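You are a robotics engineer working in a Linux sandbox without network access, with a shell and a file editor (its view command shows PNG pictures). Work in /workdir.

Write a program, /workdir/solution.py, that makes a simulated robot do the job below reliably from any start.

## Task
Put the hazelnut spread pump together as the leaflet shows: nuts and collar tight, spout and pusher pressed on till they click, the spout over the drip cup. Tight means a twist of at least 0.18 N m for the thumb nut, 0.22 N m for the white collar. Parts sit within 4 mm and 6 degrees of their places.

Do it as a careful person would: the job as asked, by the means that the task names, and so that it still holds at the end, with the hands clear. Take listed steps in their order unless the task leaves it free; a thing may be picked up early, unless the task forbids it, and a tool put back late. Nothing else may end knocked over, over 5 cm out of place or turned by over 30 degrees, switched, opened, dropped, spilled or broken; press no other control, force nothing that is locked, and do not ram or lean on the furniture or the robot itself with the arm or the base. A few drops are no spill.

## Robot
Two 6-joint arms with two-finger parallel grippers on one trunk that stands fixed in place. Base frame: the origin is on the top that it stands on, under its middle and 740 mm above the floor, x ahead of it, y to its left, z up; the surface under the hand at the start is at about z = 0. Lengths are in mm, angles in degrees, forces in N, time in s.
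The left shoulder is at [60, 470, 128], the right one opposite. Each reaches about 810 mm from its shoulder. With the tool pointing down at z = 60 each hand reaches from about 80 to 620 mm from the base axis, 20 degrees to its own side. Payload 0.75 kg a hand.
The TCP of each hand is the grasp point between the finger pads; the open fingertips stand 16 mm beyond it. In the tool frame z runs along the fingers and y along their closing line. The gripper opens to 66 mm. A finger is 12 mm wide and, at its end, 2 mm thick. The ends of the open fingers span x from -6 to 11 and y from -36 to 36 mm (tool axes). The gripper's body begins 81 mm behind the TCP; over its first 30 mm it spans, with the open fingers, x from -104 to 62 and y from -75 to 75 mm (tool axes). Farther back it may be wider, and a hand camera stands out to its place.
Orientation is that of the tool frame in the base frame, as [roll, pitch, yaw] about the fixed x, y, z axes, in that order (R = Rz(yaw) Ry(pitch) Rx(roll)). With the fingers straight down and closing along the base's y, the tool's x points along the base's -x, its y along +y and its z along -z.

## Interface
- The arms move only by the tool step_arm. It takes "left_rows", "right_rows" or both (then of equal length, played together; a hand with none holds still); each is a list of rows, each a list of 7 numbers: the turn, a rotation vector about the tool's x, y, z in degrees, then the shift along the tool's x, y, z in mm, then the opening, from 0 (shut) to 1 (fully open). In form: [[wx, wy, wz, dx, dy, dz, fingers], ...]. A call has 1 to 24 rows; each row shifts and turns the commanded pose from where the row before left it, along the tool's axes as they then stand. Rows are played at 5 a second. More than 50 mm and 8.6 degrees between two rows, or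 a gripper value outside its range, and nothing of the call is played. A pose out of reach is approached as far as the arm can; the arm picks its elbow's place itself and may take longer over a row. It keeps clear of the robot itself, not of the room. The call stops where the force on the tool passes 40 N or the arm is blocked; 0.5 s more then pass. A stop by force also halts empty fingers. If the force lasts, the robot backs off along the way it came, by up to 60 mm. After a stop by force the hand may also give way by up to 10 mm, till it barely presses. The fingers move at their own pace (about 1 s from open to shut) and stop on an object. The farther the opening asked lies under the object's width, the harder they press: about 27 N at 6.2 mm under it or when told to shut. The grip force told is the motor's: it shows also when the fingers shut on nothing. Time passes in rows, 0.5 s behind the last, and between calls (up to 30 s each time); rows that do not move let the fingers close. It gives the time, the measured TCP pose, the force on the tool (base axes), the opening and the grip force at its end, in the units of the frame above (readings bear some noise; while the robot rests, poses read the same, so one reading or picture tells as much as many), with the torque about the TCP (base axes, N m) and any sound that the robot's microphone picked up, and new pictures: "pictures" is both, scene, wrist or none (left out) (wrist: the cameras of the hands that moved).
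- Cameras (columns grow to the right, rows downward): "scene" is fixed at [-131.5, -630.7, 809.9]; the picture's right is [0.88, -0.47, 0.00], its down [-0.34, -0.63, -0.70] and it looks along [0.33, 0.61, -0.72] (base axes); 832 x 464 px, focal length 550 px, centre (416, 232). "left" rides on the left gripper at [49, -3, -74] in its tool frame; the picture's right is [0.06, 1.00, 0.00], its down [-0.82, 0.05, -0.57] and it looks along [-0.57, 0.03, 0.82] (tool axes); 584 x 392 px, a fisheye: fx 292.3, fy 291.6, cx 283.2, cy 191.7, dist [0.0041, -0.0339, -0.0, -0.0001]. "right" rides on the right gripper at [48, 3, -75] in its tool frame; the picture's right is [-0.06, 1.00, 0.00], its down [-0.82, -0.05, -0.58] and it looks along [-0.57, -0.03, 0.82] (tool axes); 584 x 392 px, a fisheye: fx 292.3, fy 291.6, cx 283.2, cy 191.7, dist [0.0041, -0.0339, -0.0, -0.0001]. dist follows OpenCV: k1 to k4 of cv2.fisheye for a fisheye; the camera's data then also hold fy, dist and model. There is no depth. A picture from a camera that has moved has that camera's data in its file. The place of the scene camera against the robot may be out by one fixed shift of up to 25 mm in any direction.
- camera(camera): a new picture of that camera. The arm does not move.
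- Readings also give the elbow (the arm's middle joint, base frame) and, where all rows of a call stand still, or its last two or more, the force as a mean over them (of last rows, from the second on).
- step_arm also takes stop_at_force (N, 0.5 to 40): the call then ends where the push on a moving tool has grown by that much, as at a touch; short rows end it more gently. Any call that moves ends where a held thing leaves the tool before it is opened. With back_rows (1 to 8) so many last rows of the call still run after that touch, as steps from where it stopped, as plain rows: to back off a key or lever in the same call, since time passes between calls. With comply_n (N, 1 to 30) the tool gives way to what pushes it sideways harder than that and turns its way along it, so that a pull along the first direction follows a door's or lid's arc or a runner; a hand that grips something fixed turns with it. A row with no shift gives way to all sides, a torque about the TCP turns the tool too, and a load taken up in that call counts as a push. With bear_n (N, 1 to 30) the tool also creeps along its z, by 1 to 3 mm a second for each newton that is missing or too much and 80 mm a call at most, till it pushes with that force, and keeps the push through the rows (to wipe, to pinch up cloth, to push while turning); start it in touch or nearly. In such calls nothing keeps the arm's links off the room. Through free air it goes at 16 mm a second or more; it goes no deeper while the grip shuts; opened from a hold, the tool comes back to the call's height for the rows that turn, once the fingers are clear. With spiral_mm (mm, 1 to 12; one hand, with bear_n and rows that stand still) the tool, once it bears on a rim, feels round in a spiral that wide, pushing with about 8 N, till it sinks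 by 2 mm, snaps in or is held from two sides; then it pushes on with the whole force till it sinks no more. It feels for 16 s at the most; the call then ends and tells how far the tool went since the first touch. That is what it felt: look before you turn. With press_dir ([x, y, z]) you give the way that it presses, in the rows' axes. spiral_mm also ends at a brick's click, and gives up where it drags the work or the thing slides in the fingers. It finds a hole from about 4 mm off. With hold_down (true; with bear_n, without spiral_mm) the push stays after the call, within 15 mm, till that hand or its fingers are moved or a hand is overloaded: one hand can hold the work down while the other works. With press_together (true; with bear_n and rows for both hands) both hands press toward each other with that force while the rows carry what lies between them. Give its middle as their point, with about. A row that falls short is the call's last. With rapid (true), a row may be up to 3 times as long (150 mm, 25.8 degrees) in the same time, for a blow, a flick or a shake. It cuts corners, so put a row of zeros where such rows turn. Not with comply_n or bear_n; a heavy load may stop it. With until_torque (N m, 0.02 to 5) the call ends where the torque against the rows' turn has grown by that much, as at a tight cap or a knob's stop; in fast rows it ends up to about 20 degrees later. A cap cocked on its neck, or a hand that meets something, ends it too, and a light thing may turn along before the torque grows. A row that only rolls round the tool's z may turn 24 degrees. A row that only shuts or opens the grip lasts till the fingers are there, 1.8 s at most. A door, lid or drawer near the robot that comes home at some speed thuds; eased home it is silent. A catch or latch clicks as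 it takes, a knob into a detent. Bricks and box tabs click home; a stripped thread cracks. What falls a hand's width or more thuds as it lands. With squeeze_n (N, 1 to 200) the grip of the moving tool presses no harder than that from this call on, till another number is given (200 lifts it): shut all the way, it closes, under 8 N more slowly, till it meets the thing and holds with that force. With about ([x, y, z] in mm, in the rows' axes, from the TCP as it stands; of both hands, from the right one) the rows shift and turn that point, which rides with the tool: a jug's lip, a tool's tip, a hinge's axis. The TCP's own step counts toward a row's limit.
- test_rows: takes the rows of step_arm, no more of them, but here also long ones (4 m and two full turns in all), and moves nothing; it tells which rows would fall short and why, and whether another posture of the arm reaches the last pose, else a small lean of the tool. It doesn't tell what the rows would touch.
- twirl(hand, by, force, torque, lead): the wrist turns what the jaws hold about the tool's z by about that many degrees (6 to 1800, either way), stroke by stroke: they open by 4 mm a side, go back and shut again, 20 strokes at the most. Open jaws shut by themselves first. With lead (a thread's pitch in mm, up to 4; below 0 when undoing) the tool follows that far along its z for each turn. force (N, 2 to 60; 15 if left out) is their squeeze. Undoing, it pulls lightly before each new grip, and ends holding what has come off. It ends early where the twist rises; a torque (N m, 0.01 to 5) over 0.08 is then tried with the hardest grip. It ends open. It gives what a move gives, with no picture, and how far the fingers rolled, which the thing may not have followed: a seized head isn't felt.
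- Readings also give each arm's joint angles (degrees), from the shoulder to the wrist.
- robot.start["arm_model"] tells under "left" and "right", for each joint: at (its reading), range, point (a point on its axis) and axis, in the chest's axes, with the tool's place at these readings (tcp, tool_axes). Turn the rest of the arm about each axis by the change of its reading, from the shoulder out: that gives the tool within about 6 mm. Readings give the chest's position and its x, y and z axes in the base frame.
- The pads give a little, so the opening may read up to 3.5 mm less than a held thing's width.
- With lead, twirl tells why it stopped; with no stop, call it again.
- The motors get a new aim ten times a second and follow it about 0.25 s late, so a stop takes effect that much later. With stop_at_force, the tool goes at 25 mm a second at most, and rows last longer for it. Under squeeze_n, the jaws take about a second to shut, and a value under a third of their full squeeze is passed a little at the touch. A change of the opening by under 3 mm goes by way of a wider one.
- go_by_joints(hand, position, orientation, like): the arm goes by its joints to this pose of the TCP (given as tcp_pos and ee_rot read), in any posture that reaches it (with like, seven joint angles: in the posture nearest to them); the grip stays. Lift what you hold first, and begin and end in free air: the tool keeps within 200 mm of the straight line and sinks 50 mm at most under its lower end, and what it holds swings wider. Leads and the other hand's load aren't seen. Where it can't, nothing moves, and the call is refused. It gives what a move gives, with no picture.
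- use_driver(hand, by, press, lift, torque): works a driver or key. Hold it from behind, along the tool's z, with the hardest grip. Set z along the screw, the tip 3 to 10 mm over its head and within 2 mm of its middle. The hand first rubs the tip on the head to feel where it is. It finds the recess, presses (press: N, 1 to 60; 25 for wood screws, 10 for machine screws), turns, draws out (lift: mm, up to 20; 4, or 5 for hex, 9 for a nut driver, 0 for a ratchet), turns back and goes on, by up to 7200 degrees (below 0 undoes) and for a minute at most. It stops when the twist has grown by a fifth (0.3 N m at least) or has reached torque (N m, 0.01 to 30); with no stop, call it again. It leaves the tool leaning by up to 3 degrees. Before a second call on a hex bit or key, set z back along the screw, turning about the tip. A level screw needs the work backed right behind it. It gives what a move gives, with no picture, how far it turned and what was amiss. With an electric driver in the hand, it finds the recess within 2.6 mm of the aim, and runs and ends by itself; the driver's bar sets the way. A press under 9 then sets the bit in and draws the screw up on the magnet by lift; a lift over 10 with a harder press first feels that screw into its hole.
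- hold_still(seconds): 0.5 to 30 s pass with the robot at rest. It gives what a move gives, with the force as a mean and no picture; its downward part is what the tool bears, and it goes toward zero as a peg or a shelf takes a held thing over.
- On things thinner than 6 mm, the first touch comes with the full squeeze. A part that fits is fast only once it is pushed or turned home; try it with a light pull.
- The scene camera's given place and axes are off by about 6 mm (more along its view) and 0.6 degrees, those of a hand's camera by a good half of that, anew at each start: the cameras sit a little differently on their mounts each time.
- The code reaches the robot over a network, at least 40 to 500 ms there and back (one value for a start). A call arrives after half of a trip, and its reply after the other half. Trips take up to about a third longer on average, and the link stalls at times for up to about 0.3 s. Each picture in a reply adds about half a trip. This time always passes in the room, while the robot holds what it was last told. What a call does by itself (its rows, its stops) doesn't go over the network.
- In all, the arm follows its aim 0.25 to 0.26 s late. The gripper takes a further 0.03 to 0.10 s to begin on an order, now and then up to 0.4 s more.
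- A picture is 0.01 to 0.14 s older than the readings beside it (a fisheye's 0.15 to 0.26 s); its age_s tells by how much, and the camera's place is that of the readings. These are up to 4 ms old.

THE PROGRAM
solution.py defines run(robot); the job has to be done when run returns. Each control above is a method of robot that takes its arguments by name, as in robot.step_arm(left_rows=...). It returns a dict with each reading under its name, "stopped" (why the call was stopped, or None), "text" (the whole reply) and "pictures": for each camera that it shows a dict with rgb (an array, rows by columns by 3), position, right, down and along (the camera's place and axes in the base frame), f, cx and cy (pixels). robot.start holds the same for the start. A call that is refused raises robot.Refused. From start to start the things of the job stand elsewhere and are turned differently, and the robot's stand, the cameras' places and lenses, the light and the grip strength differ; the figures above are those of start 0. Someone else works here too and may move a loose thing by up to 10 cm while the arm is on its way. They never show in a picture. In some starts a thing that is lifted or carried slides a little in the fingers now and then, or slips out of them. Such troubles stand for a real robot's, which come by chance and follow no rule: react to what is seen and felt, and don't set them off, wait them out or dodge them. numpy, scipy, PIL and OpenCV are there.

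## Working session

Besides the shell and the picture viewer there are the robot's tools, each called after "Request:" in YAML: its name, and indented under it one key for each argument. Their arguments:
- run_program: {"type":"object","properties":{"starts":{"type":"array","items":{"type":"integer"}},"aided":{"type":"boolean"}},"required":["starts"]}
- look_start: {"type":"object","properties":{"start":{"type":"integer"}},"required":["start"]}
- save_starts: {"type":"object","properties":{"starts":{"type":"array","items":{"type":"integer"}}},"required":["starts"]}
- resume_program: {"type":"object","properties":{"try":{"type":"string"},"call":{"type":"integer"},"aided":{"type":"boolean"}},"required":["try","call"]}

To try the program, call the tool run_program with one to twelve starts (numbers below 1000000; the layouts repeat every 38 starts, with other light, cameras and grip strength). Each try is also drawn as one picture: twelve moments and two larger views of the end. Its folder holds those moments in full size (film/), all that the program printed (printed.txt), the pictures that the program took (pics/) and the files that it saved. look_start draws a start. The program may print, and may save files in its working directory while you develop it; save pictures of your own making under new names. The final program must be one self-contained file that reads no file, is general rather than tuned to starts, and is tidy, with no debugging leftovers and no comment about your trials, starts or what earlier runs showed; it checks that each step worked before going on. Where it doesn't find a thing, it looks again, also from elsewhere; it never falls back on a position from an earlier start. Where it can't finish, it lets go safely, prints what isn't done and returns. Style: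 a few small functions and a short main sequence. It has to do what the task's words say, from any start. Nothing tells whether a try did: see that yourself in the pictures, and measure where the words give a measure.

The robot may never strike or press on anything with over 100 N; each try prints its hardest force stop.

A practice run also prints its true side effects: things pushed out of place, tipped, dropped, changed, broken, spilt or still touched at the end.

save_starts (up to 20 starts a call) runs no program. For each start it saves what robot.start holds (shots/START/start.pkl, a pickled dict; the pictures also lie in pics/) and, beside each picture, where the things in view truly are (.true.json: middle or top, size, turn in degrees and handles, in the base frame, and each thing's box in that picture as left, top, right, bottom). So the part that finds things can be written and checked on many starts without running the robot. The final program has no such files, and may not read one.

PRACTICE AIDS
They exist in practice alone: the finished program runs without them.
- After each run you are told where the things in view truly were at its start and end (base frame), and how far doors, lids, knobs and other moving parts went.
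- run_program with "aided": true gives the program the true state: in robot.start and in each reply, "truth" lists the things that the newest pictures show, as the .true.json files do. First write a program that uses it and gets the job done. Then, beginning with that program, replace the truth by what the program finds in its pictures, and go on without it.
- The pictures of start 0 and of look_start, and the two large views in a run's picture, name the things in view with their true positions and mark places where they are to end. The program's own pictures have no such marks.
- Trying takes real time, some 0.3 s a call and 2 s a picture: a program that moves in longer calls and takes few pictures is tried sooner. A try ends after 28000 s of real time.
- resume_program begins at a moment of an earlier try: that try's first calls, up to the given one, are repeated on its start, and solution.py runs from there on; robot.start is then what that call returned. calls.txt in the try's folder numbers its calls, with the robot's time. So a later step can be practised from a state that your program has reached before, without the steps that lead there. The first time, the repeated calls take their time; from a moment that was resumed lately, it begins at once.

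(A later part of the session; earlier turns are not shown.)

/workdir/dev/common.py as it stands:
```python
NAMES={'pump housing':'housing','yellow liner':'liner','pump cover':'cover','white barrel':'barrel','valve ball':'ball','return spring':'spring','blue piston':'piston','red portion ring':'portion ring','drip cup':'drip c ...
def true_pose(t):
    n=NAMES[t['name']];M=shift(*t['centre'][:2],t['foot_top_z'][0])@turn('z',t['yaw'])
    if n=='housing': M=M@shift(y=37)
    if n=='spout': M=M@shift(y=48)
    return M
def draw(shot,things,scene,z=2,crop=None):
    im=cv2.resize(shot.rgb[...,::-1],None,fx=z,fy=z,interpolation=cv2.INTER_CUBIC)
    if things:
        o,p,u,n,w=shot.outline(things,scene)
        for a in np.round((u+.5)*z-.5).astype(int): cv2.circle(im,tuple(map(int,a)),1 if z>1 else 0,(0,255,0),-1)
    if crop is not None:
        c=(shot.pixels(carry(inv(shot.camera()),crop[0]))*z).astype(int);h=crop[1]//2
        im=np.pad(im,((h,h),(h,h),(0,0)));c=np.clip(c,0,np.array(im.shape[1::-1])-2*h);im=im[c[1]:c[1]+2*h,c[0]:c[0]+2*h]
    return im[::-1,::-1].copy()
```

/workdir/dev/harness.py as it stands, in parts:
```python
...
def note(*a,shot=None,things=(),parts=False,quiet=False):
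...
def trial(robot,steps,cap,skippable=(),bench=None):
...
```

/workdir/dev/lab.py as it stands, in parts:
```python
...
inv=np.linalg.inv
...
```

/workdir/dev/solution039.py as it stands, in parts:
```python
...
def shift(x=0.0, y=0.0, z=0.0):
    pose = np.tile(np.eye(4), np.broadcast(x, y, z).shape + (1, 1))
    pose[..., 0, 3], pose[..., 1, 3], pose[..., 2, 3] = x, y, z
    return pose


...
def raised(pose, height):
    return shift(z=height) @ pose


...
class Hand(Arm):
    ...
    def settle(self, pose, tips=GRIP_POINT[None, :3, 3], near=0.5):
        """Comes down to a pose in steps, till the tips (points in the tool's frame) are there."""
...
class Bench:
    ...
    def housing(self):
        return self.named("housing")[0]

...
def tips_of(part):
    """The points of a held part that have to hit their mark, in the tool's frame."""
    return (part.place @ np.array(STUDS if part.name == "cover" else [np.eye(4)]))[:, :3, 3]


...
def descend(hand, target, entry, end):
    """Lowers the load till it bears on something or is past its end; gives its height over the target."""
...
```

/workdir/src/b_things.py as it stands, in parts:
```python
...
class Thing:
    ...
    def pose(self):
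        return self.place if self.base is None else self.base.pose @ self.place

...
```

```bash
cd /workdir; cat src/g_looking.py src/h_handling.py
```

```text
# ---------------------------------------------------------------- keeping track of things

SURVEY = np.array([REST, (20, -5, 75, -10, 90, -90), (25, 5, 65, -20, 120, -110), (45, -10, 80, -15, 100, -110),
                   (65, 5, 70, -30, 95, -110), (72, -10, 80, -20, 110, -55), (80, -20, 90, 0, 115, 20), (50, 5, 65, 20, 115, 40),
                   (15, 10, 60, 30, 120, 60), (30, -10, 85, 25, 115, 25), (40, -20, 90, 0, 110, -45), (20, -10, 80, 5, 120, -45),
                   (15, -20, 90, -5, 115, -20)])
LARGE = ["housing", "leaflet", "liner", "block", "cover", "barrel", "collar", "drip cup", "pusher"]
SMALL = ["portion ring", "thumb nut", "thumb nut", "piston", "spout", "spring"]
BALL_REST = shift(93, 0, 27)
AS_HELD, SLIPPED = (0.5, 0.5, 1, 0.25, 0.5, 0.25), (2, 4, 3, 3, 0.8, 3)
SLIPS = as_pose(np.transpose(grid([0], np.arange(-9, 9.1, 3), [0], np.arange(-5, 5.1), [0], np.arange(-5, 8.1))))
IN_VIEW, AS_BEFORE = (0.25, 0.25, 1, 3, 3, 1.5), (0.05, 0.05, 0.1, 0.4, 0.4, 0.3)
PLAY = collections.defaultdict(lambda: (0.5, 0.5, 0.01, 0.6, 0.6, 0.7), {
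    "drip cup": (1, 1, 2, 1.5, 1.5, 1), "cover": (0.15, 0.15, 0.4, 0.6, 0.6, 0.3), "barrel": (0.2, 0.2, 0.01, 0.6, 0.6, 0.5),
    "piston": (2.5, 2.5, 0.01, 1, 1, 1.5), "spout": (2, 2, 4, 1, 1, 1.5), "pusher": (2, 2, 0.01, 1, 1, 1.5)})
SEEN = 0.27


def look_over_table(bench):
    """Pictures of the whole table, by one empty hand after the other; each time from somewhat other places."""
    shots, aside = [], np.sin(2.2 * bench.surveys) * np.array([6, 0, 0, 0, 0, -20])
    bench.surveys += 1
    for hand in [hand for hand in bench.hands if not hand.load]:
        hand.opening = WIDEST
        for joints in SURVEY + aside:
            hand.play(hand.arc(hand.goal, joints), still=3)
            shots.append(hand.look())
        hand.play(hand.arc(hand.goal, REST), still=0)
    return shots


def find_things(bench, shots):
    """Finds all things on the table that these pictures do not show in their known places."""
    things = [thing for thing in bench.scene if thing.name != "stand"]
    for thing in things:
        if thing.base is None and thing.place is not NOWHERE and refit(thing, best_views(shots, thing.centre(), 7), bench.scene, 8) < 0.35:
            thing.put(NOWHERE)
    plan = Plan(shots, [thing for thing in things if thing.pose[2, 3] > -100])
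    bench.table = bench.table or plan.table()
    for thing in [thing for thing in things if thing.place is NOWHERE]:
        merit = find(thing, plan, bench.scene, bench.table)
        note("found", thing.name, merit, thing.pose[:3, 3], thing.pose[2, 2], things=[thing])  # dev
        if thing.name == "ball" and merit < 0.2:
            thing.base, thing.place = bench.named("block")[0], BALL_REST


def survey(bench):
    """Calibrates the arms and finds all things."""
    for hand in bench.hands:
        hand.play(np.vstack([hand.arc(hand.goal, drawn_in := np.r_[hand.goal[0], REST[1:]]), hand.arc(drawn_in, REST)]))
        hand.fix_aim()
    shots = look_over_table(bench)
    for hand in bench.hands:
        sight_camera(hand, [shot for shot in shots if shot.arm is hand])
    calibrate(bench.hands, shots)
    for hand in bench.hands:
        hand.table_tint = table_tint([shot for shot in shots if shot.arm is hand])
    large = [Thing(name, NOWHERE) for name in LARGE]
    bench.table, bench.scene = None, [Thing("stand", np.eye(4))] + large
    find_things(bench, shots)
    recalibrate(bench.hands, shots, bench.scene, [t for t in large if t.name != "leaflet" and t.place is not NOWHERE])
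    bench.scene += [Thing(name, NOWHERE) for name in SMALL]
    find_things(bench, shots)
    bench.scene.append(ball := Thing("ball", BALL_REST))
    ball.base = bench.named("block")[0]


def check_on_table(bench, hand, part, earlier=()):
    """Finds a part anew close to where it was, and waits till it keeps still; gives the picture."""
    thing = part.base or part
    expected = thing.place
    for _ in range(5):
        before, shot = thing.centre(), hand.look()
        refit(thing, [*earlier, shot], bench.scene, 3 if earlier else 8, UNDER_HAND)
        seen = match(thing, [shot], bench.scene) > (0.6 * SEEN if earlier else SEEN)
        note("  on table", match(thing, [shot], bench.scene), thing.centre() - before, shot=shot, things=[part])  # dev
        if seen and norm(thing.centre() - before) < 4:
            return shot
        if not seen and not earlier:
            break
        hand.call("hold_still", seconds=1)
        earlier = ()
    thing.put(expected)
    thing.miss()
    raise Trouble(f"the {part.name} is not where it was")


def check_load(bench, hand):
    """Finds how the load sits in the fingers: as before, unless another pose fits better by enough. Gives the picture."""
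    part, shot, pivot, before, fits = hand.load, hand.look(), hand.pose @ GRIP_POINT, hand.load.place, []
    for spread, slips in ((AS_HELD, None), (SLIPPED, None), (SLIPPED, SLIPS)):
        part.place = before
        if slips is not None:
            slide(part, [shot], bench.scene, about(pivot, slips))
        fit([shot], bench.scene, [(part, pivot, spread)], passes=(2, 1.5, 1) if spread is AS_HELD else (4, 2.5, 1.5, 1))
        change = as_steps(about(shift(*-pivot[:3, 3]), part.pose @ inv(hand.pose @ before)))
        change[5] = max(change[5], -0.25 * change[5])  # sliding down is the likeliest
        doubt = 0.045 * (spread is SLIPPED) + norm(change) * (0.03 if part.name in ("drip cup", "ball", "spring") else 0.014)
        fits.append((match(part, [shot], bench.scene), doubt, part.place))
    merit, _, part.place = max(fits, key=lambda f: f[0] - f[1])
    note("  load", np.array([f[0] for f in fits]).round(2).tolist(), hand.gap(), "kept" if part.place is fits[0][2] else "SLIP", as_steps(inv(GRIP_POINT) @ part.place @ inv(before) @ GRIP_POINT), shot=shot, things=[part])  # dev
    if not hand.holds() or merit < 0.15:
        raise Trouble(f"the {part.name} does not sit in the fingers")
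    return shot


def measure_pump(bench, shots):
    """Finds the pump, and each part within its play, as these shots have it: so the arm's remaining errors drop out."""
    housing, parts, before = bench.housing, [t for t in bench.scene if t.base is bench.housing], bench.housing.pose
    housing.lay_down()
    for part in parts:
        part.place = part.seat
    slide(housing, shots, bench.scene, sideways(7))
    pivots = [(part, part.pose @ shift(z=110 * (part.name == "barrel")), PLAY[part.name]) for part in parts]
    fit(shots, bench.scene, [(housing, housing.pose @ shift(z=100), IN_VIEW)] + pivots, CAMERA_SLACK)
    merit = match(housing, shots, bench.scene)
    for shot in shots: note("  pump", merit, as_steps(inv(before) @ housing.pose), shot=shot, things=[housing] + parts, parts=True)  # dev
    if merit < SEEN:
        housing.put(before)
        raise Trouble("the pump is not where it was")
    return shots


def view_pump(bench, hand, tool):
    """Measures the pump with the empty hand, from either side of a tool pose over it; gives the pictures."""
    spot = np.minimum(tool[:3, 3], (np.inf, np.inf, 100))
    for height, dip in sorted(itertools.product(range(25, 200, 20), range(0, 61, 15)), key=sum):
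        dipped = tool @ about(shift(*WRIST_POINT), turn("y", dip))
        views = np.array([hand.rise(dipped @ shift(y=y), height)[-1] for y in (0, 35, -35)])
        _, down, along = carry(inv(hand.tool(views[0]) @ hand.mount()), spot)
        if down > -0.5 * along and bench.clearance(hand, views, WIDEST).min() > 15:
            break
    else:
        raise Trouble("the hand finds no view of the pump")
    note("view", height, dip)  # dev
    hand.opening, shots = WIDEST, []
    bench.go_to(hand, hand.tool(views[0]))
    for joints in views[1:]:
        hand.play(hand.arc(hand.goal, joints), still=3)
        shots.append(hand.look())
    return measure_pump(bench, shots)


def spout_angle(bench, shots):
    """How far the spout is turned from its place, by shots in which the pump has been measured."""
    spout, = bench.named("spout")
    spout.place = spout.seat
    slide(spout, shots, bench.scene, about(spout.pose, turn("z", np.arange(-25, 25, 0.5))))
    fit(shots, bench.scene, [(spout, spout.pose, PLAY["spout"])])
    note("  spout", heading(spout.place), match(spout, shots, bench.scene), shot=shots[0], things=[spout])  # dev
    return heading(spout.place)


def cup_offset(bench, cup, shot):
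    """Finds the drip cup on its tray by the dark inside of its rim; gives how far it stands off its seat."""
    measure_pump(bench, [shot])
    edge, places, dark = rim((32.5, 25), 17.5), sideways(10, 41) @ cup.seat, 1 / (shot.rgb[..., 1] + np.float32(4))
    poses = inv(shot.camera()) @ bench.housing.pose @ places
    inner, outer = (shot.pixels(carry(poses, edge[:, :3] + np.cross(unit(edge[:, 3:]), (0, 0, out)))) for out in (-1.5, 1.5))
    merit = (lookup(dark, inner) - lookup(dark, outer)) * lookup(shot.clear, inner) * lookup(shot.clear, outer)
    cup.place = places[merit.sum(1).argmax()]
    note("  cup", (cup.place - cup.seat)[:2, 3], shot=shot, things=[cup])  # dev
    return abs(cup.place - cup.seat).max()


def check_seat(bench, hand, part):
    """Looks whether a part sits in the pump: from where the hand is and, in doubt, from elsewhere."""
    with contextlib.suppress(Trouble):
        if match(part, measure_pump(bench, [hand.look()]), bench.scene) > SEEN or part.name in ("ball", "spring"):
            return
    if match(part, view_pump(bench, hand, raised(hand.pose, -50)), bench.scene, trust=30) < SEEN:
        part.put(NOWHERE)
        raise Trouble(f"the {part.name} is not in its place")
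# ---------------------------------------------------------------- handling parts

SEARCH = ((0, 3), (1.5, 3), (-1.5, 4), (3, 4), (0, 6))  # offsets toward the camera, and how widely to feel round there


def take(bench, hand, part, grip):
    """Grips a part where it is and lifts it."""
    hand.opening = min(GRIPS[part.name].width + APPROACH_GAP, WIDEST)
    bench.go_to(hand, raised(part.pose @ grip, 40))
    if hand.pose[2, 0] < -0.45:  # leaning so far, the camera would look over the part
        hand.settle(raised(part.pose @ grip, 30), near=4)
    shot = check_on_table(bench, hand, part)
    part.gripped_as.append(part.pose @ grip)
    hand.settle(part.pose @ grip, near=0.8)
    check_on_table(bench, hand, part, [shot])
    hand.settle(part.pose @ grip, near=2)
    hand.grip(0)
    aside = (inv(grip) @ inv(part.pose) @ hand.pose)[1, 3]
    out = (carry(part.pose, part.hull) - hand.shoulder) * (1, 1, 0)
    clear = shift(*unit(out.mean(0)) * max(FOOT - norm(out, axis=1).min(), 0))
    hand.load, hand.taken_from = part, (clear @ part.pose, part.base)
    part.put(shift(*hand.pose[:3, 1] * aside) @ part.pose, hand)
    if norm(clear[:3, 3]) > 10:  # it reaches under the arm's own foot
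        hand.start_anew()
        hand.play(hand.solve(blend(raised(hand.pose, 3), raised(clear @ hand.pose, 5), np.linspace(0, 1, 8)))[0])
    hand.lift(55)
    check_load(bench, hand)


def bring(bench, hand, pose):
    """Takes the load to a pose in free air and looks how it sits now; gives the picture."""
    bench.go_to(hand, pose @ inv(hand.load.place))
    return check_load(bench, hand)


def tips_of(part):
    """The points of a held part that have to hit their mark, in the tool's frame."""
    return (part.place @ np.array(STUDS if part.name == "cover" else [np.eye(4)]))[:, :3, 3]


def feel_round(hand, radius, off=(0, 0, 0)):
    """Rubs the load round from the wrist, in a spiral out and in again, and turns it to and fro a little."""
    centre, tip, poses = hand.meant(), tips_of(hand.load).mean(0), []
    for share in np.linspace(0, 1, 33)[1:]:
        turned = about(shift(*carry(centre, tip)), turn("z", 1.5 * np.sin(16 * np.pi * share))) @ centre
        poses.append(swung(turned, WRIST_POINT, tip, off + radius * np.sin(np.pi * share) * turn("z", 1000 * share)[:3, 0]))
    hand.play(hand.solve(np.array(poses))[0], still=3)


def descend(hand, target, entry, end):
    """Lowers the load till it bears on something or is past its end; gives its height over the target."""
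    part, heights, clicks = hand.load, [np.inf], hand.clicks
    tool, tip = target @ inv(part.place), tips_of(part).mean(0)
    while (height := part.pose[2, 3] - target[2, 3]) > end - 2.5 and hand.clicks == clicks:
        note("    lower", height, "push", hand.push(), (carry(hand.pose, tips_of(part)) - carry(tool, tips_of(part)))[:, :2].ravel(), as_steps(inv(tool) @ hand.pose)[:3], hand.joints() - hand.goal - hand.bias, things=[part])  # dev
        if not hand.holds():
            raise Trouble(f"the {part.name} has left the fingers")
        if hand.push() > (3 if height > heights[-1] - 1.2 else 6) or sum(h < height + 2 for h in heights) > 7:
            break
        heights.append(height)
        drop = 2.5 if height > entry - 5 or hand.push() > 1.5 else np.clip((height - end) / 2, 2.5, 12)
        hand.nudge(tool, tip, drop, 0.5 * (height > entry + 2))
    return height


def lower(bench, hand, target, entry, end, short):
    """Lowers the load, which enters at one height over the target, till it is little short of its end; it feels for the way in."""
    part, to_camera = hand.load, unit(hand.pose[:3, 0] * (1, 1, 0))
    shallow = part.name == "drip cup"  # its height tells too little, so it is always rubbed round, and widely
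    for count, (aside, radius) in enumerate(SEARCH):
        shifted = shift(*aside * to_camera) @ target
        if outside := part.pose[2, 3] - target[2, 3] > entry - 10:
            if count:
                hand.lift(15)
                check_load(bench, hand)
            hand.settle(raised(shifted, entry + 5) @ inv(part.place), tips_of(part))
        if descend(hand, shifted, entry, end) < end + short and not shallow:
            return
        off = (carry(shifted @ inv(part.place), tips_of(part)) - carry(hand.pose, tips_of(part))).mean(0) * (1, 1, 0)
        note("   feel", aside, radius, off)  # dev
        feel_round(hand, max(radius, 5 * shallow), off * (outside and norm(off) < 4))
        if descend(hand, shifted, entry, end) < end + short:
            return
        hand.ease()
    raise Trouble(f"the {part.name} does not go in")


def press_home(hand, target):
    """Presses the load down, harder and harder, till it has clicked."""
    part, before = hand.load, np.inf
    tool, tip = target @ inv(part.place), tips_of(part).mean(0)
    for force in (12, 20, 30):
        for _ in range(20):
            height = part.pose[2, 3] - target[2, 3]
            note("    press", height, "push", hand.push(), (carry(hand.pose, tip) - carry(tool, tip))[:2], as_steps(inv(tool) @ hand.pose)[:3], hand.joints() - hand.goal - hand.bias, things=[part])  # dev
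            if hand.clicks or not hand.holds():
                return
            if hand.push() > force or height < -28:
                break
            blocked, before = height > before - 1 and hand.push() > 2, height
            hand.nudge(tool, tip, 0.5 if blocked else 2, 0.4, 2 * blocked)
        feel_round(hand, 2.5)


def let_go(hand):
    hand.load = None
    hand.ease()
    hand.grip(hand.gap() + RELEASE_GAP)
    hand.lift(50)


def set_down(bench, hand, pose, base=None):
    """Puts the load down on the table, or on a thing."""
    part = hand.load
    with contextlib.suppress(Trouble):
        bring(bench, hand, raised(pose, 30))
    if norm((part.pose - pose)[:2, 3]) < 35:
        with contextlib.suppress(Trouble):
            hand.settle(raised(pose, 8) @ inv(part.place), tips_of(part), near=1)
            any(descend(hand, pose, 0, 0) < 2.5 for _ in range(3))
    if norm((part.pose - pose)[:3, 3]) > 20:
        raise Trouble(f"the {part.name} cannot be put down")
    part.put(pose, base)
    let_go(hand)


def ferry(bench, part, move):
    note("== ferry", part.name, move.cost, move.hand.name, move.end[:3, 3], move.end[2, 2], "lean", np.degrees(np.arcsin(-move.grip[2, 0])))  # dev
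    take(bench, move.hand, part, move.grip)
    set_down(bench, move.hand, move.end)


def shut_on(hand, part, squeeze=200):
    hand.grip(0, squeeze)
    if not hand.spans(part):
        raise Trouble(f"the fingers have missed the {part.name}")


def tighten(hand, part, axis):
    """Turns on in small steps, till the twist is well over what is asked for; gives the most twist and the turn."""
    thread, twists = THREADS[part.name], [0]
    shut_on(hand, part)
    while len(twists) < 9 and twists[-1] < 1.7 * thread.tight:
        hand.play([hand.solve(about(axis, turn("z", -thread.step)) @ hand.meant())[0]], still=1)
        twists.append(hand.twist())
    note("  tighten", np.round(twists, 2).tolist(), hand.gap(), hand.reply[hand.name + "_ft_force"], things=[part])  # dev
    return max(twists), thread.step * (len(twists) - 1)


def screw(bench, part):
    """Turns a part down its thread, stroke by stroke, and tightens it: the twist has to show in several grips."""
    hand, middle, (first, last) = bench.choose_stroke(part)
    thread, home, opened = THREADS[part.name], SEATS[part.name], GRIPS[part.name].width + RELEASE_GAP
    lean, twists, meets = np.degrees(np.arccos(min(-middle[2, 2], 1))), [], part.seat[2, 3] <= home
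    note("strokes", hand.name, first, last, lean, hand.solve(bench.housing.pose @ part.seat @ middle))  # dev

    def axis():
        return moved_to(bench.housing.pose @ part.seat, part.pose[:3, 3])

    def roll():
        return as_steps(inv(axis() @ middle) @ hand.meant())[2]

    hand.opening = min(opened, WIDEST)
    bench.go_to(hand, raised(axis() @ middle, 25))
    for count in range(int(500 * (part.seat[2, 3] - home) / thread.pitch / (last - first)) + 14):
        if count % 4 == 0:
            hand.roll(-roll(), still=3)
            measure_pump(bench, [hand.look()])
        begin = -SWING if meets else first if count else 0
        hand.roll(begin - roll(), still=2)
        if meets:
            start = axis() @ turn("z", SWING) @ middle
            hand.play(hand.arc(hand.goal, hand.solve(moved_to(start, hand.meant()[:3, 3]))[0]))
            hand.settle(start, near=0.9)
            twist, turned = tighten(hand, part, axis())
            if meets := twist > 0.5 * thread.tight:
                twists.append(twist)
            if sum(t > thread.tight * max(1.1, 1.6 - 0.08 * len(twists)) for t in twists) > 1 + lean / 12:
                let_go(hand)
                return check_seat(bench, hand, part)
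        else:
            hand.settle(axis() @ middle @ turn("z", begin), near=1.1)
            shut_on(hand, part, thread.squeeze if lean < 7 else 12)
            to_go = 360 * (part.seat[2, 3] - home) / thread.pitch
            stopped = not hand.roll(last - begin, 24 if count and to_go > last - begin + 100 else 10, until_torque=0.12)
            turned = (roll() - begin) * (1 - lean / 200)
            meets = to_go - turned < 400 * stopped
            note("  stroke", count, turned, stopped, meets, hand.twist(), (hand.pose - axis() @ middle)[:3, 3], hand.gap(), things=[part])  # dev
        part.place = part.seat = raised(part.seat, max(-thread.pitch * turned / 360, home - part.seat[2, 3]))
        hand.grip(opened)
        if norm((hand.pose - axis() @ middle)[:2, 3]) > 4:
            hand.lift(25)
    raise Trouble(f"the {part.name} does not get tight")


def point_spout(bench, top):
    """Turns the pump's top part, and the spout with it, till the spout points over the middle of the drip cup."""
    for _ in range(3):
        _, hand, grip, _ = bench.choose_grip(top, top.pose, bench.housing.pose @ top.seat, 25)
        if hand is None or abs(off := spout_angle(bench, view_pump(bench, hand, top.pose @ grip))) < 2:
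            return
        hand.opening = GRIPS[top.name].width + APPROACH_GAP
        bench.go_to(hand, raised(top.pose @ grip, 25))
        hand.settle(top.pose @ grip, near=0.8)
        shut_on(hand, top)
        hand.play([hand.solve(about(top.pose, turn("z", -off)) @ hand.meant())[0]], still=3)
        let_go(hand)
```

```bash
cd /workdir; cat > solution.py <<'E'
exec(open('/workdir/dev/harness.py').read())
def run(robot):
    global lower
    real,first=lower,[True]
    k=int(abs(robot.start['left_tcp_pos'][0])*10)%4
    def lower(bench,hand,target,entry,end,short):
        if first[0]:
            first[0]=False
            d=bench.housing.pose[:3,:3]@np.array([(7,0,0),(0,-7,0),(-6,0,0),(-5,-5,0)][k])
            note('FORCED',k)
            t=shift(*d)@target;part=hand.load
            hand.settle(raised(t, entry + 5) @ inv(part.place), tips_of(part));descend(hand,t,entry,end);return
        real(bench,hand,target,entry,end,short)
    trial(robot,range(1),1200,())
E
```

```text
(no output)
```

Request:
run_program:
  starts: [0,168,225,173,21,22]
  aided: true

```text
start 0: the program ran to its end; ended at 356 s after 230 calls; force stops 0; side effects: none; picture: runs/041_start0/film.png
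truly, at the start (base frame, mm): pump housing middle [352.0, 30.0, 64.0], turned -84.0 degrees; yellow liner middle [389.0, 216.0, 47.0], turned 101.0 degrees; pump cover middle [110.0, 141.0, 12.0], turned 17.0 degrees; white barrel middle [154.0, 4.0, 61.0], turned -124.0 degrees; valve ball middle [326.0, -314.0, 35.0], turned -96.0 degrees; return spring middle [254.0, -417.0, 35.0], turned 163.0 degrees; blue piston middle [153.0, -173.0, 46.0], turned 83.0 degrees; red portion ring middle [-21.0, -202.0, 8.0], turned -115.0 degrees; drip cup middle [341.0, 355.0, 9.0], turned 121.0 degrees; thumb nut middle [211.0, 311.0, 8.0], turned -92.0 degrees; thumb nut middle [125.0, 263.0, 8.0], turned -43.0 degrees; white collar middle [159.0, -344.0, 14.0], turned 118.0 degrees; steel spout middle [531.0, -95.0, 18.0], turned 166.0 degrees; brown pusher middle [165.0, -243.0, 11.0], turned -156.0 degrees; draining block middle [336.0, -221.0, 14.0], turned -96.0 degrees; pump leaflet middle [589.0, 315.0, 133.0], turned -90.0 degrees
truly, at the end (base frame, mm): pump housing middle [352.0, 30.0, 64.0], turned -84.0 degrees; yellow liner middle [389.0, 216.0, 47.0], turned 101.0 degrees; pump cover middle [110.0, 141.0, 12.0], turned 17.0 degrees; white barrel middle [154.0, 4.0, 61.0], turned -124.0 degrees; valve ball middle [326.0, -314.0, 35.0], turned -96.0 degrees; return spring middle [254.0, -417.0, 35.0], turned 163.0 degrees; blue piston middle [153.0, -173.0, 46.0], turned 83.0 degrees; red portion ring middle [-21.0, -202.0, 8.0], turned -115.0 degrees; drip cup middle [287.0, 24.0, 16.0], turned -85.0 degrees; thumb nut middle [211.0, 311.0, 8.0], turned -92.0 degrees; thumb nut middle [125.0, 263.0, 8.0], turned -43.0 degrees; white collar middle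 [159.0, -344.0, 14.0], turned 118.0 degrees; steel spout middle [531.0, -95.0, 18.0], turned 166.0 degrees; brown pusher middle [165.0, -243.0, 11.0], turned -156.0 degrees; draining block middle [336.0, -221.0, 14.0], turned -96.0 degrees
Trouble: the drip cup has not gone into its tray
drip 262 | sim 356 real 689 cpu 54 rss 317

start 168: the program ran to its end; ended at 541 s after 322 calls; force stops 0; side effects: none; picture: runs/041_start168/film.png
truly, at the start (base frame, mm): pump housing middle [373.0, 64.0, 64.0], turned 89.0 degrees; yellow liner middle [345.0, 291.0, 47.0], turned 62.0 degrees; pump cover middle [57.0, 224.0, 12.0], turned -89.0 degrees; white barrel middle [291.0, -369.0, 61.0], turned -20.0 degrees; valve ball middle [349.0, -258.0, 35.0], turned -89.0 degrees; return spring middle [425.0, -136.0, 35.0], turned 152.0 degrees; blue piston middle [281.0, -300.0, 46.0], turned -102.0 degrees; red portion ring middle [260.0, -81.0, 8.0], turned 41.0 degrees; drip cup middle [425.0, 463.0, 9.0], turned 116.0 degrees; thumb nut middle [216.0, 431.0, 8.0], turned 159.0 degrees; thumb nut middle [205.0, 539.0, 8.0], turned 113.0 degrees; white collar middle [77.0, -258.0, 14.0], turned 32.0 degrees; steel spout middle [192.0, 163.0, 18.0], turned -49.0 degrees; brown pusher middle [191.0, -192.0, 11.0], turned -162.0 degrees; draining block middle [347.0, -165.0, 14.0], turned -89.0 degrees; pump leaflet middle [589.0, 365.0, 133.0], turned -90.0 degrees
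truly, at the end (base frame, mm): pump housing middle [373.0, 64.0, 64.0], turned 89.0 degrees; yellow liner middle [345.0, 291.0, 47.0], turned 62.0 degrees; pump cover middle [57.0, 224.0, 12.0], turned -89.0 degrees; white barrel middle [291.0, -369.0, 61.0], turned -20.0 degrees; valve ball middle [349.0, -258.0, 35.0], turned -89.0 degrees; return spring middle [425.0, -136.0, 35.0], turned 152.0 degrees; blue piston middle [281.0, -300.0, 46.0], turned -102.0 degrees; red portion ring middle [260.0, -81.0, 8.0], turned 41.0 degrees; drip cup middle [440.0, 61.0, 16.0], turned -91.0 degrees; thumb nut middle [216.0, 431.0, 8.0], turned 159.0 degrees; thumb nut middle [205.0, 539.0, 8.0], turned 113.0 degrees; white collar middle [77.0, -258.0, 14.0], turned 32.0 degrees; steel spout middle [192.0, 163.0, 18.0], turned -49.0 degrees; brown pusher middle [191.0, -192.0, 11.0], turned -162.0 degrees; draining block middle [347.0, -165.0, 14.0], turned -89.0 degrees; pump leaflet middle [589.0, 365.0, 133.0], turned -90.0 degrees
Trouble: the drip cup has not gone into its tray
Trouble: the drip cup is not where it was
drip 437 | sim 541 real 945 cpu 55 rss 317

start 225: the program ran to its end; ended at 187 s after 104 calls; force stops 0; side effects: none; picture: runs/041_start225/film.png
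truly, at the start (base frame, mm): pump housing middle [235.0, 58.0, 64.0], turned -95.0 degrees; yellow liner middle [426.0, 191.0, 47.0], turned 75.0 degrees; pump cover middle [253.0, 236.0, 12.0], turned 177.0 degrees; white barrel middle [98.0, -105.0, 61.0], turned 125.0 degrees; valve ball middle [377.0, -338.0, 35.0], turned -90.0 degrees; return spring middle [272.0, -187.0, 35.0], turned 74.0 degrees; blue piston middle [445.0, -131.0, 46.0], turned 156.0 degrees; red portion ring middle [194.0, -102.0, 8.0], turned 14.0 degrees; drip cup middle [215.0, 446.0, 9.0], turned -44.0 degrees; thumb nut middle [426.0, 342.0, 8.0], turned -37.0 degrees; thumb nut middle [118.0, 208.0, 8.0], turned -66.0 degrees; white collar middle [262.0, -319.0, 14.0], turned -58.0 degrees; steel spout middle [449.0, -60.0, 18.0], turned 106.0 degrees; brown pusher middle [580.0, -142.0, 11.0], turned -7.0 degrees; draining block middle [377.0, -245.0, 14.0], turned -90.0 degrees; pump leaflet middle [612.0, 368.0, 133.0], turned -86.0 degrees
truly, at the end (base frame, mm): pump housing middle [235.0, 58.0, 64.0], turned -95.0 degrees; yellow liner middle [426.0, 191.0, 47.0], turned 75.0 degrees; pump cover middle [253.0, 236.0, 12.0], turned 177.0 degrees; white barrel middle [98.0, -105.0, 61.0], turned 125.0 degrees; valve ball middle [377.0, -338.0, 35.0], turned -90.0 degrees; return spring middle [272.0, -187.0, 35.0], turned 74.0 degrees; blue piston middle [445.0, -131.0, 46.0], turned 156.0 degrees; red portion ring middle [194.0, -102.0, 8.0], turned 14.0 degrees; drip cup middle [166.0, 66.0, 20.0], turned 85.0 degrees; thumb nut middle [426.0, 342.0, 8.0], turned -37.0 degrees; thumb nut middle [118.0, 208.0, 8.0], turned -66.0 degrees; white collar middle [262.0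, -319.0, 14.0], turned -58.0 degrees; steel spout middle [449.0, -60.0, 18.0], turned 106.0 degrees; brown pusher middle [580.0, -142.0, 11.0], turned -7.0 degrees; draining block middle [377.0, -245.0, 14.0], turned -90.0 degrees
drip 90 | sim 187 real 369 cpu 34 rss 317

start 173: the program ran to its end; ended at 742 s after 371 calls; force stops 0; side effects: none; picture: runs/041_start173/film.png
truly, at the start (base frame, mm): pump housing middle [270.0, 86.0, 64.0], turned -83.0 degrees; yellow liner middle [8.0, 251.0, 47.0], turned 156.0 degrees; pump cover middle [385.0, 318.0, 12.0], turned 22.0 degrees; white barrel middle [460.0, -250.0, 61.0], turned -3.0 degrees; valve ball middle [373.0, -296.0, 35.0], turned -95.0 degrees; return spring middle [160.0, -122.0, 35.0], turned 89.0 degrees; blue piston middle [473.0, -34.0, 46.0], turned 72.0 degrees; red portion ring middle [137.0, -181.0, 8.0], turned -10.0 degrees; drip cup middle [187.0, 538.0, 9.0], turned 173.0 degrees; thumb nut middle [143.0, 219.0, 8.0], turned -120.0 degrees; thumb nut middle [415.0, 436.0, 8.0], turned -73.0 degrees; white collar middle [486.0, 40.0, 14.0], turned 57.0 degrees; steel spout middle [278.0, -140.0, 18.0], turned -168.0 degrees; brown pusher middle [257.0, -249.0, 11.0], turned 74.0 degrees; draining block middle [381.0, -203.0, 14.0], turned -95.0 degrees; pump leaflet middle [621.0, 313.0, 133.0], turned -86.0 degrees
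truly, at the end (base frame, mm): pump housing middle [270.0, 86.0, 64.0], turned -83.0 degrees; yellow liner middle [8.0, 251.0, 47.0], turned 156.0 degrees; pump cover middle [385.0, 318.0, 12.0], turned 22.0 degrees; white barrel middle [460.0, -250.0, 61.0], turned -3.0 degrees; valve ball middle [373.0, -296.0, 35.0], turned -95.0 degrees; return spring middle [160.0, -122.0, 35.0], turned 89.0 degrees; blue piston middle [473.0, -34.0, 46.0], turned 72.0 degrees; red portion ring middle [137.0, -181.0, 8.0], turned -10.0 degrees; drip cup middle [205.0, 80.0, 16.0], turned -83.0 degrees; thumb nut middle [143.0, 219.0, 8.0], turned -120.0 degrees; thumb nut middle [415.0, 436.0, 8.0], turned -73.0 degrees; white collar middle [486.0, 40.0, 14.0], turned 57.0 degrees; steel spout middle [278.0, -140.0, 18.0], turned -168.0 degrees; brown pusher middle [257.0, -249.0, 11.0], turned 74.0 degrees; draining block middle [381.0, -203.0, 14.0], turned -95.0 degrees
Trouble: the drip cup does not sit in the fingers
Trouble: the drip cup cannot be put down
Trouble: the drip cup has not gone into its tray
drip 620 | sim 742 real 1140 cpu 68 rss 317

start 21: the program ran to its end; ended at 382 s after 203 calls; force stops 0; side effects: none; picture: runs/041_start21/film.png
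truly, at the start (base frame, mm): pump housing middle [270.0, 86.0, 64.0], turned -83.0 degrees; yellow liner middle [8.0, 251.0, 47.0], turned 156.0 degrees; pump cover middle [385.0, 318.0, 12.0], turned 22.0 degrees; white barrel middle [460.0, -250.0, 61.0], turned -3.0 degrees; valve ball middle [373.0, -296.0, 35.0], turned -95.0 degrees; return spring middle [160.0, -122.0, 35.0], turned 89.0 degrees; blue piston middle [473.0, -34.0, 46.0], turned 72.0 degrees; red portion ring middle [137.0, -181.0, 8.0], turned -10.0 degrees; drip cup middle [187.0, 538.0, 9.0], turned 173.0 degrees; thumb nut middle [143.0, 219.0, 8.0], turned -120.0 degrees; thumb nut middle [415.0, 436.0, 8.0], turned -73.0 degrees; white collar middle [486.0, 40.0, 14.0], turned 57.0 degrees; steel spout middle [278.0, -140.0, 18.0], turned -168.0 degrees; brown pusher middle [257.0, -249.0, 11.0], turned 74.0 degrees; draining block middle [381.0, -203.0, 14.0], turned -95.0 degrees; pump leaflet middle [621.0, 313.0, 133.0], turned -86.0 degrees
truly, at the end (base frame, mm): pump housing middle [270.0, 86.0, 64.0], turned -83.0 degrees; yellow liner middle [8.0, 251.0, 47.0], turned 156.0 degrees; pump cover middle [385.0, 318.0, 12.0], turned 22.0 degrees; white barrel middle [460.0, -250.0, 61.0], turned -3.0 degrees; valve ball middle [373.0, -296.0, 35.0], turned -95.0 degrees; return spring middle [160.0, -122.0, 35.0], turned 89.0 degrees; blue piston middle [473.0, -34.0, 46.0], turned 72.0 degrees; red portion ring middle [137.0, -181.0, 8.0], turned -10.0 degrees; drip cup middle [198.0, 77.0, 18.0], turned -83.0 degrees; thumb nut middle [135.0, 153.0, 8.0], turned -104.0 degrees; thumb nut middle [415.0, 436.0, 8.0], turned -73.0 degrees; white collar middle [486.0, 40.0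, 14.0], turned 57.0 degrees; steel spout middle [278.0, -140.0, 18.0], turned -168.0 degrees; brown pusher middle [257.0, -249.0, 11.0], turned 74.0 degrees; draining block middle [381.0, -203.0, 14.0], turned -95.0 degrees
Trouble: the drip cup does not sit in the fingers
drip 271 | sim 382 real 683 cpu 51 rss 317

start 22: the program ran to its end; ended at 402 s after 239 calls; force stops 0; side effects: none; picture: runs/041_start22/film.png
truly, at the start (base frame, mm): pump housing middle [367.0, -38.0, 64.0], turned 89.0 degrees; yellow liner middle [442.0, 137.0, 47.0], turned -97.0 degrees; pump cover middle [249.0, 243.0, 12.0], turned 172.0 degrees; white barrel middle [544.0, -65.0, 61.0], turned 174.0 degrees; valve ball middle [480.0, -401.0, 35.0], turned -92.0 degrees; return spring middle [559.0, -123.0, 35.0], turned 67.0 degrees; blue piston middle [411.0, -208.0, 46.0], turned -20.0 degrees; red portion ring middle [338.0, -232.0, 8.0], turned -129.0 degrees; drip cup middle [439.0, 411.0, 9.0], turned 116.0 degrees; thumb nut middle [210.0, 349.0, 8.0], turned -139.0 degrees; thumb nut middle [405.0, 262.0, 8.0], turned -156.0 degrees; white collar middle [213.0, -371.0, 14.0], turned -68.0 degrees; steel spout middle [216.0, -78.0, 18.0], turned -167.0 degrees; brown pusher middle [159.0, -257.0, 11.0], turned 108.0 degrees; draining block middle [483.0, -309.0, 14.0], turned -92.0 degrees; pump leaflet middle [642.0, 251.0, 133.0], turned -90.0 degrees
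truly, at the end (base frame, mm): pump housing middle [367.0, -38.0, 64.0], turned 89.0 degrees; yellow liner middle [442.0, 137.0, 47.0], turned -97.0 degrees; pump cover middle [249.0, 243.0, 12.0], turned 172.0 degrees; white barrel middle [544.0, -65.0, 61.0], turned 174.0 degrees; valve ball middle [480.0, -401.0, 35.0], turned -92.0 degrees; return spring middle [559.0, -123.0, 35.0], turned 67.0 degrees; blue piston middle [411.0, -208.0, 46.0], turned -20.0 degrees; red portion ring middle [338.0, -232.0, 8.0], turned -129.0 degrees; drip cup middle [433.0, -39.0, 16.0], turned -90.0 degrees; thumb nut middle [210.0, 349.0, 8.0], turned -139.0 degrees; thumb nut middle [405.0, 262.0, 8.0], turned -156.0 degrees; white collar middle [213.0, -371.0, 14.0], turned -68.0 degrees; steel spout middle [216.0, -78.0, 18.0], turned -167.0 degrees; brown pusher middle [159.0, -257.0, 11.0], turned 108.0 degrees; draining block middle [483.0, -309.0, 14.0], turned -92.0 degrees
Trouble: the drip cup has not gone into its tray
drip 302 | sim 402 real 720 cpu 57 rss 317
```

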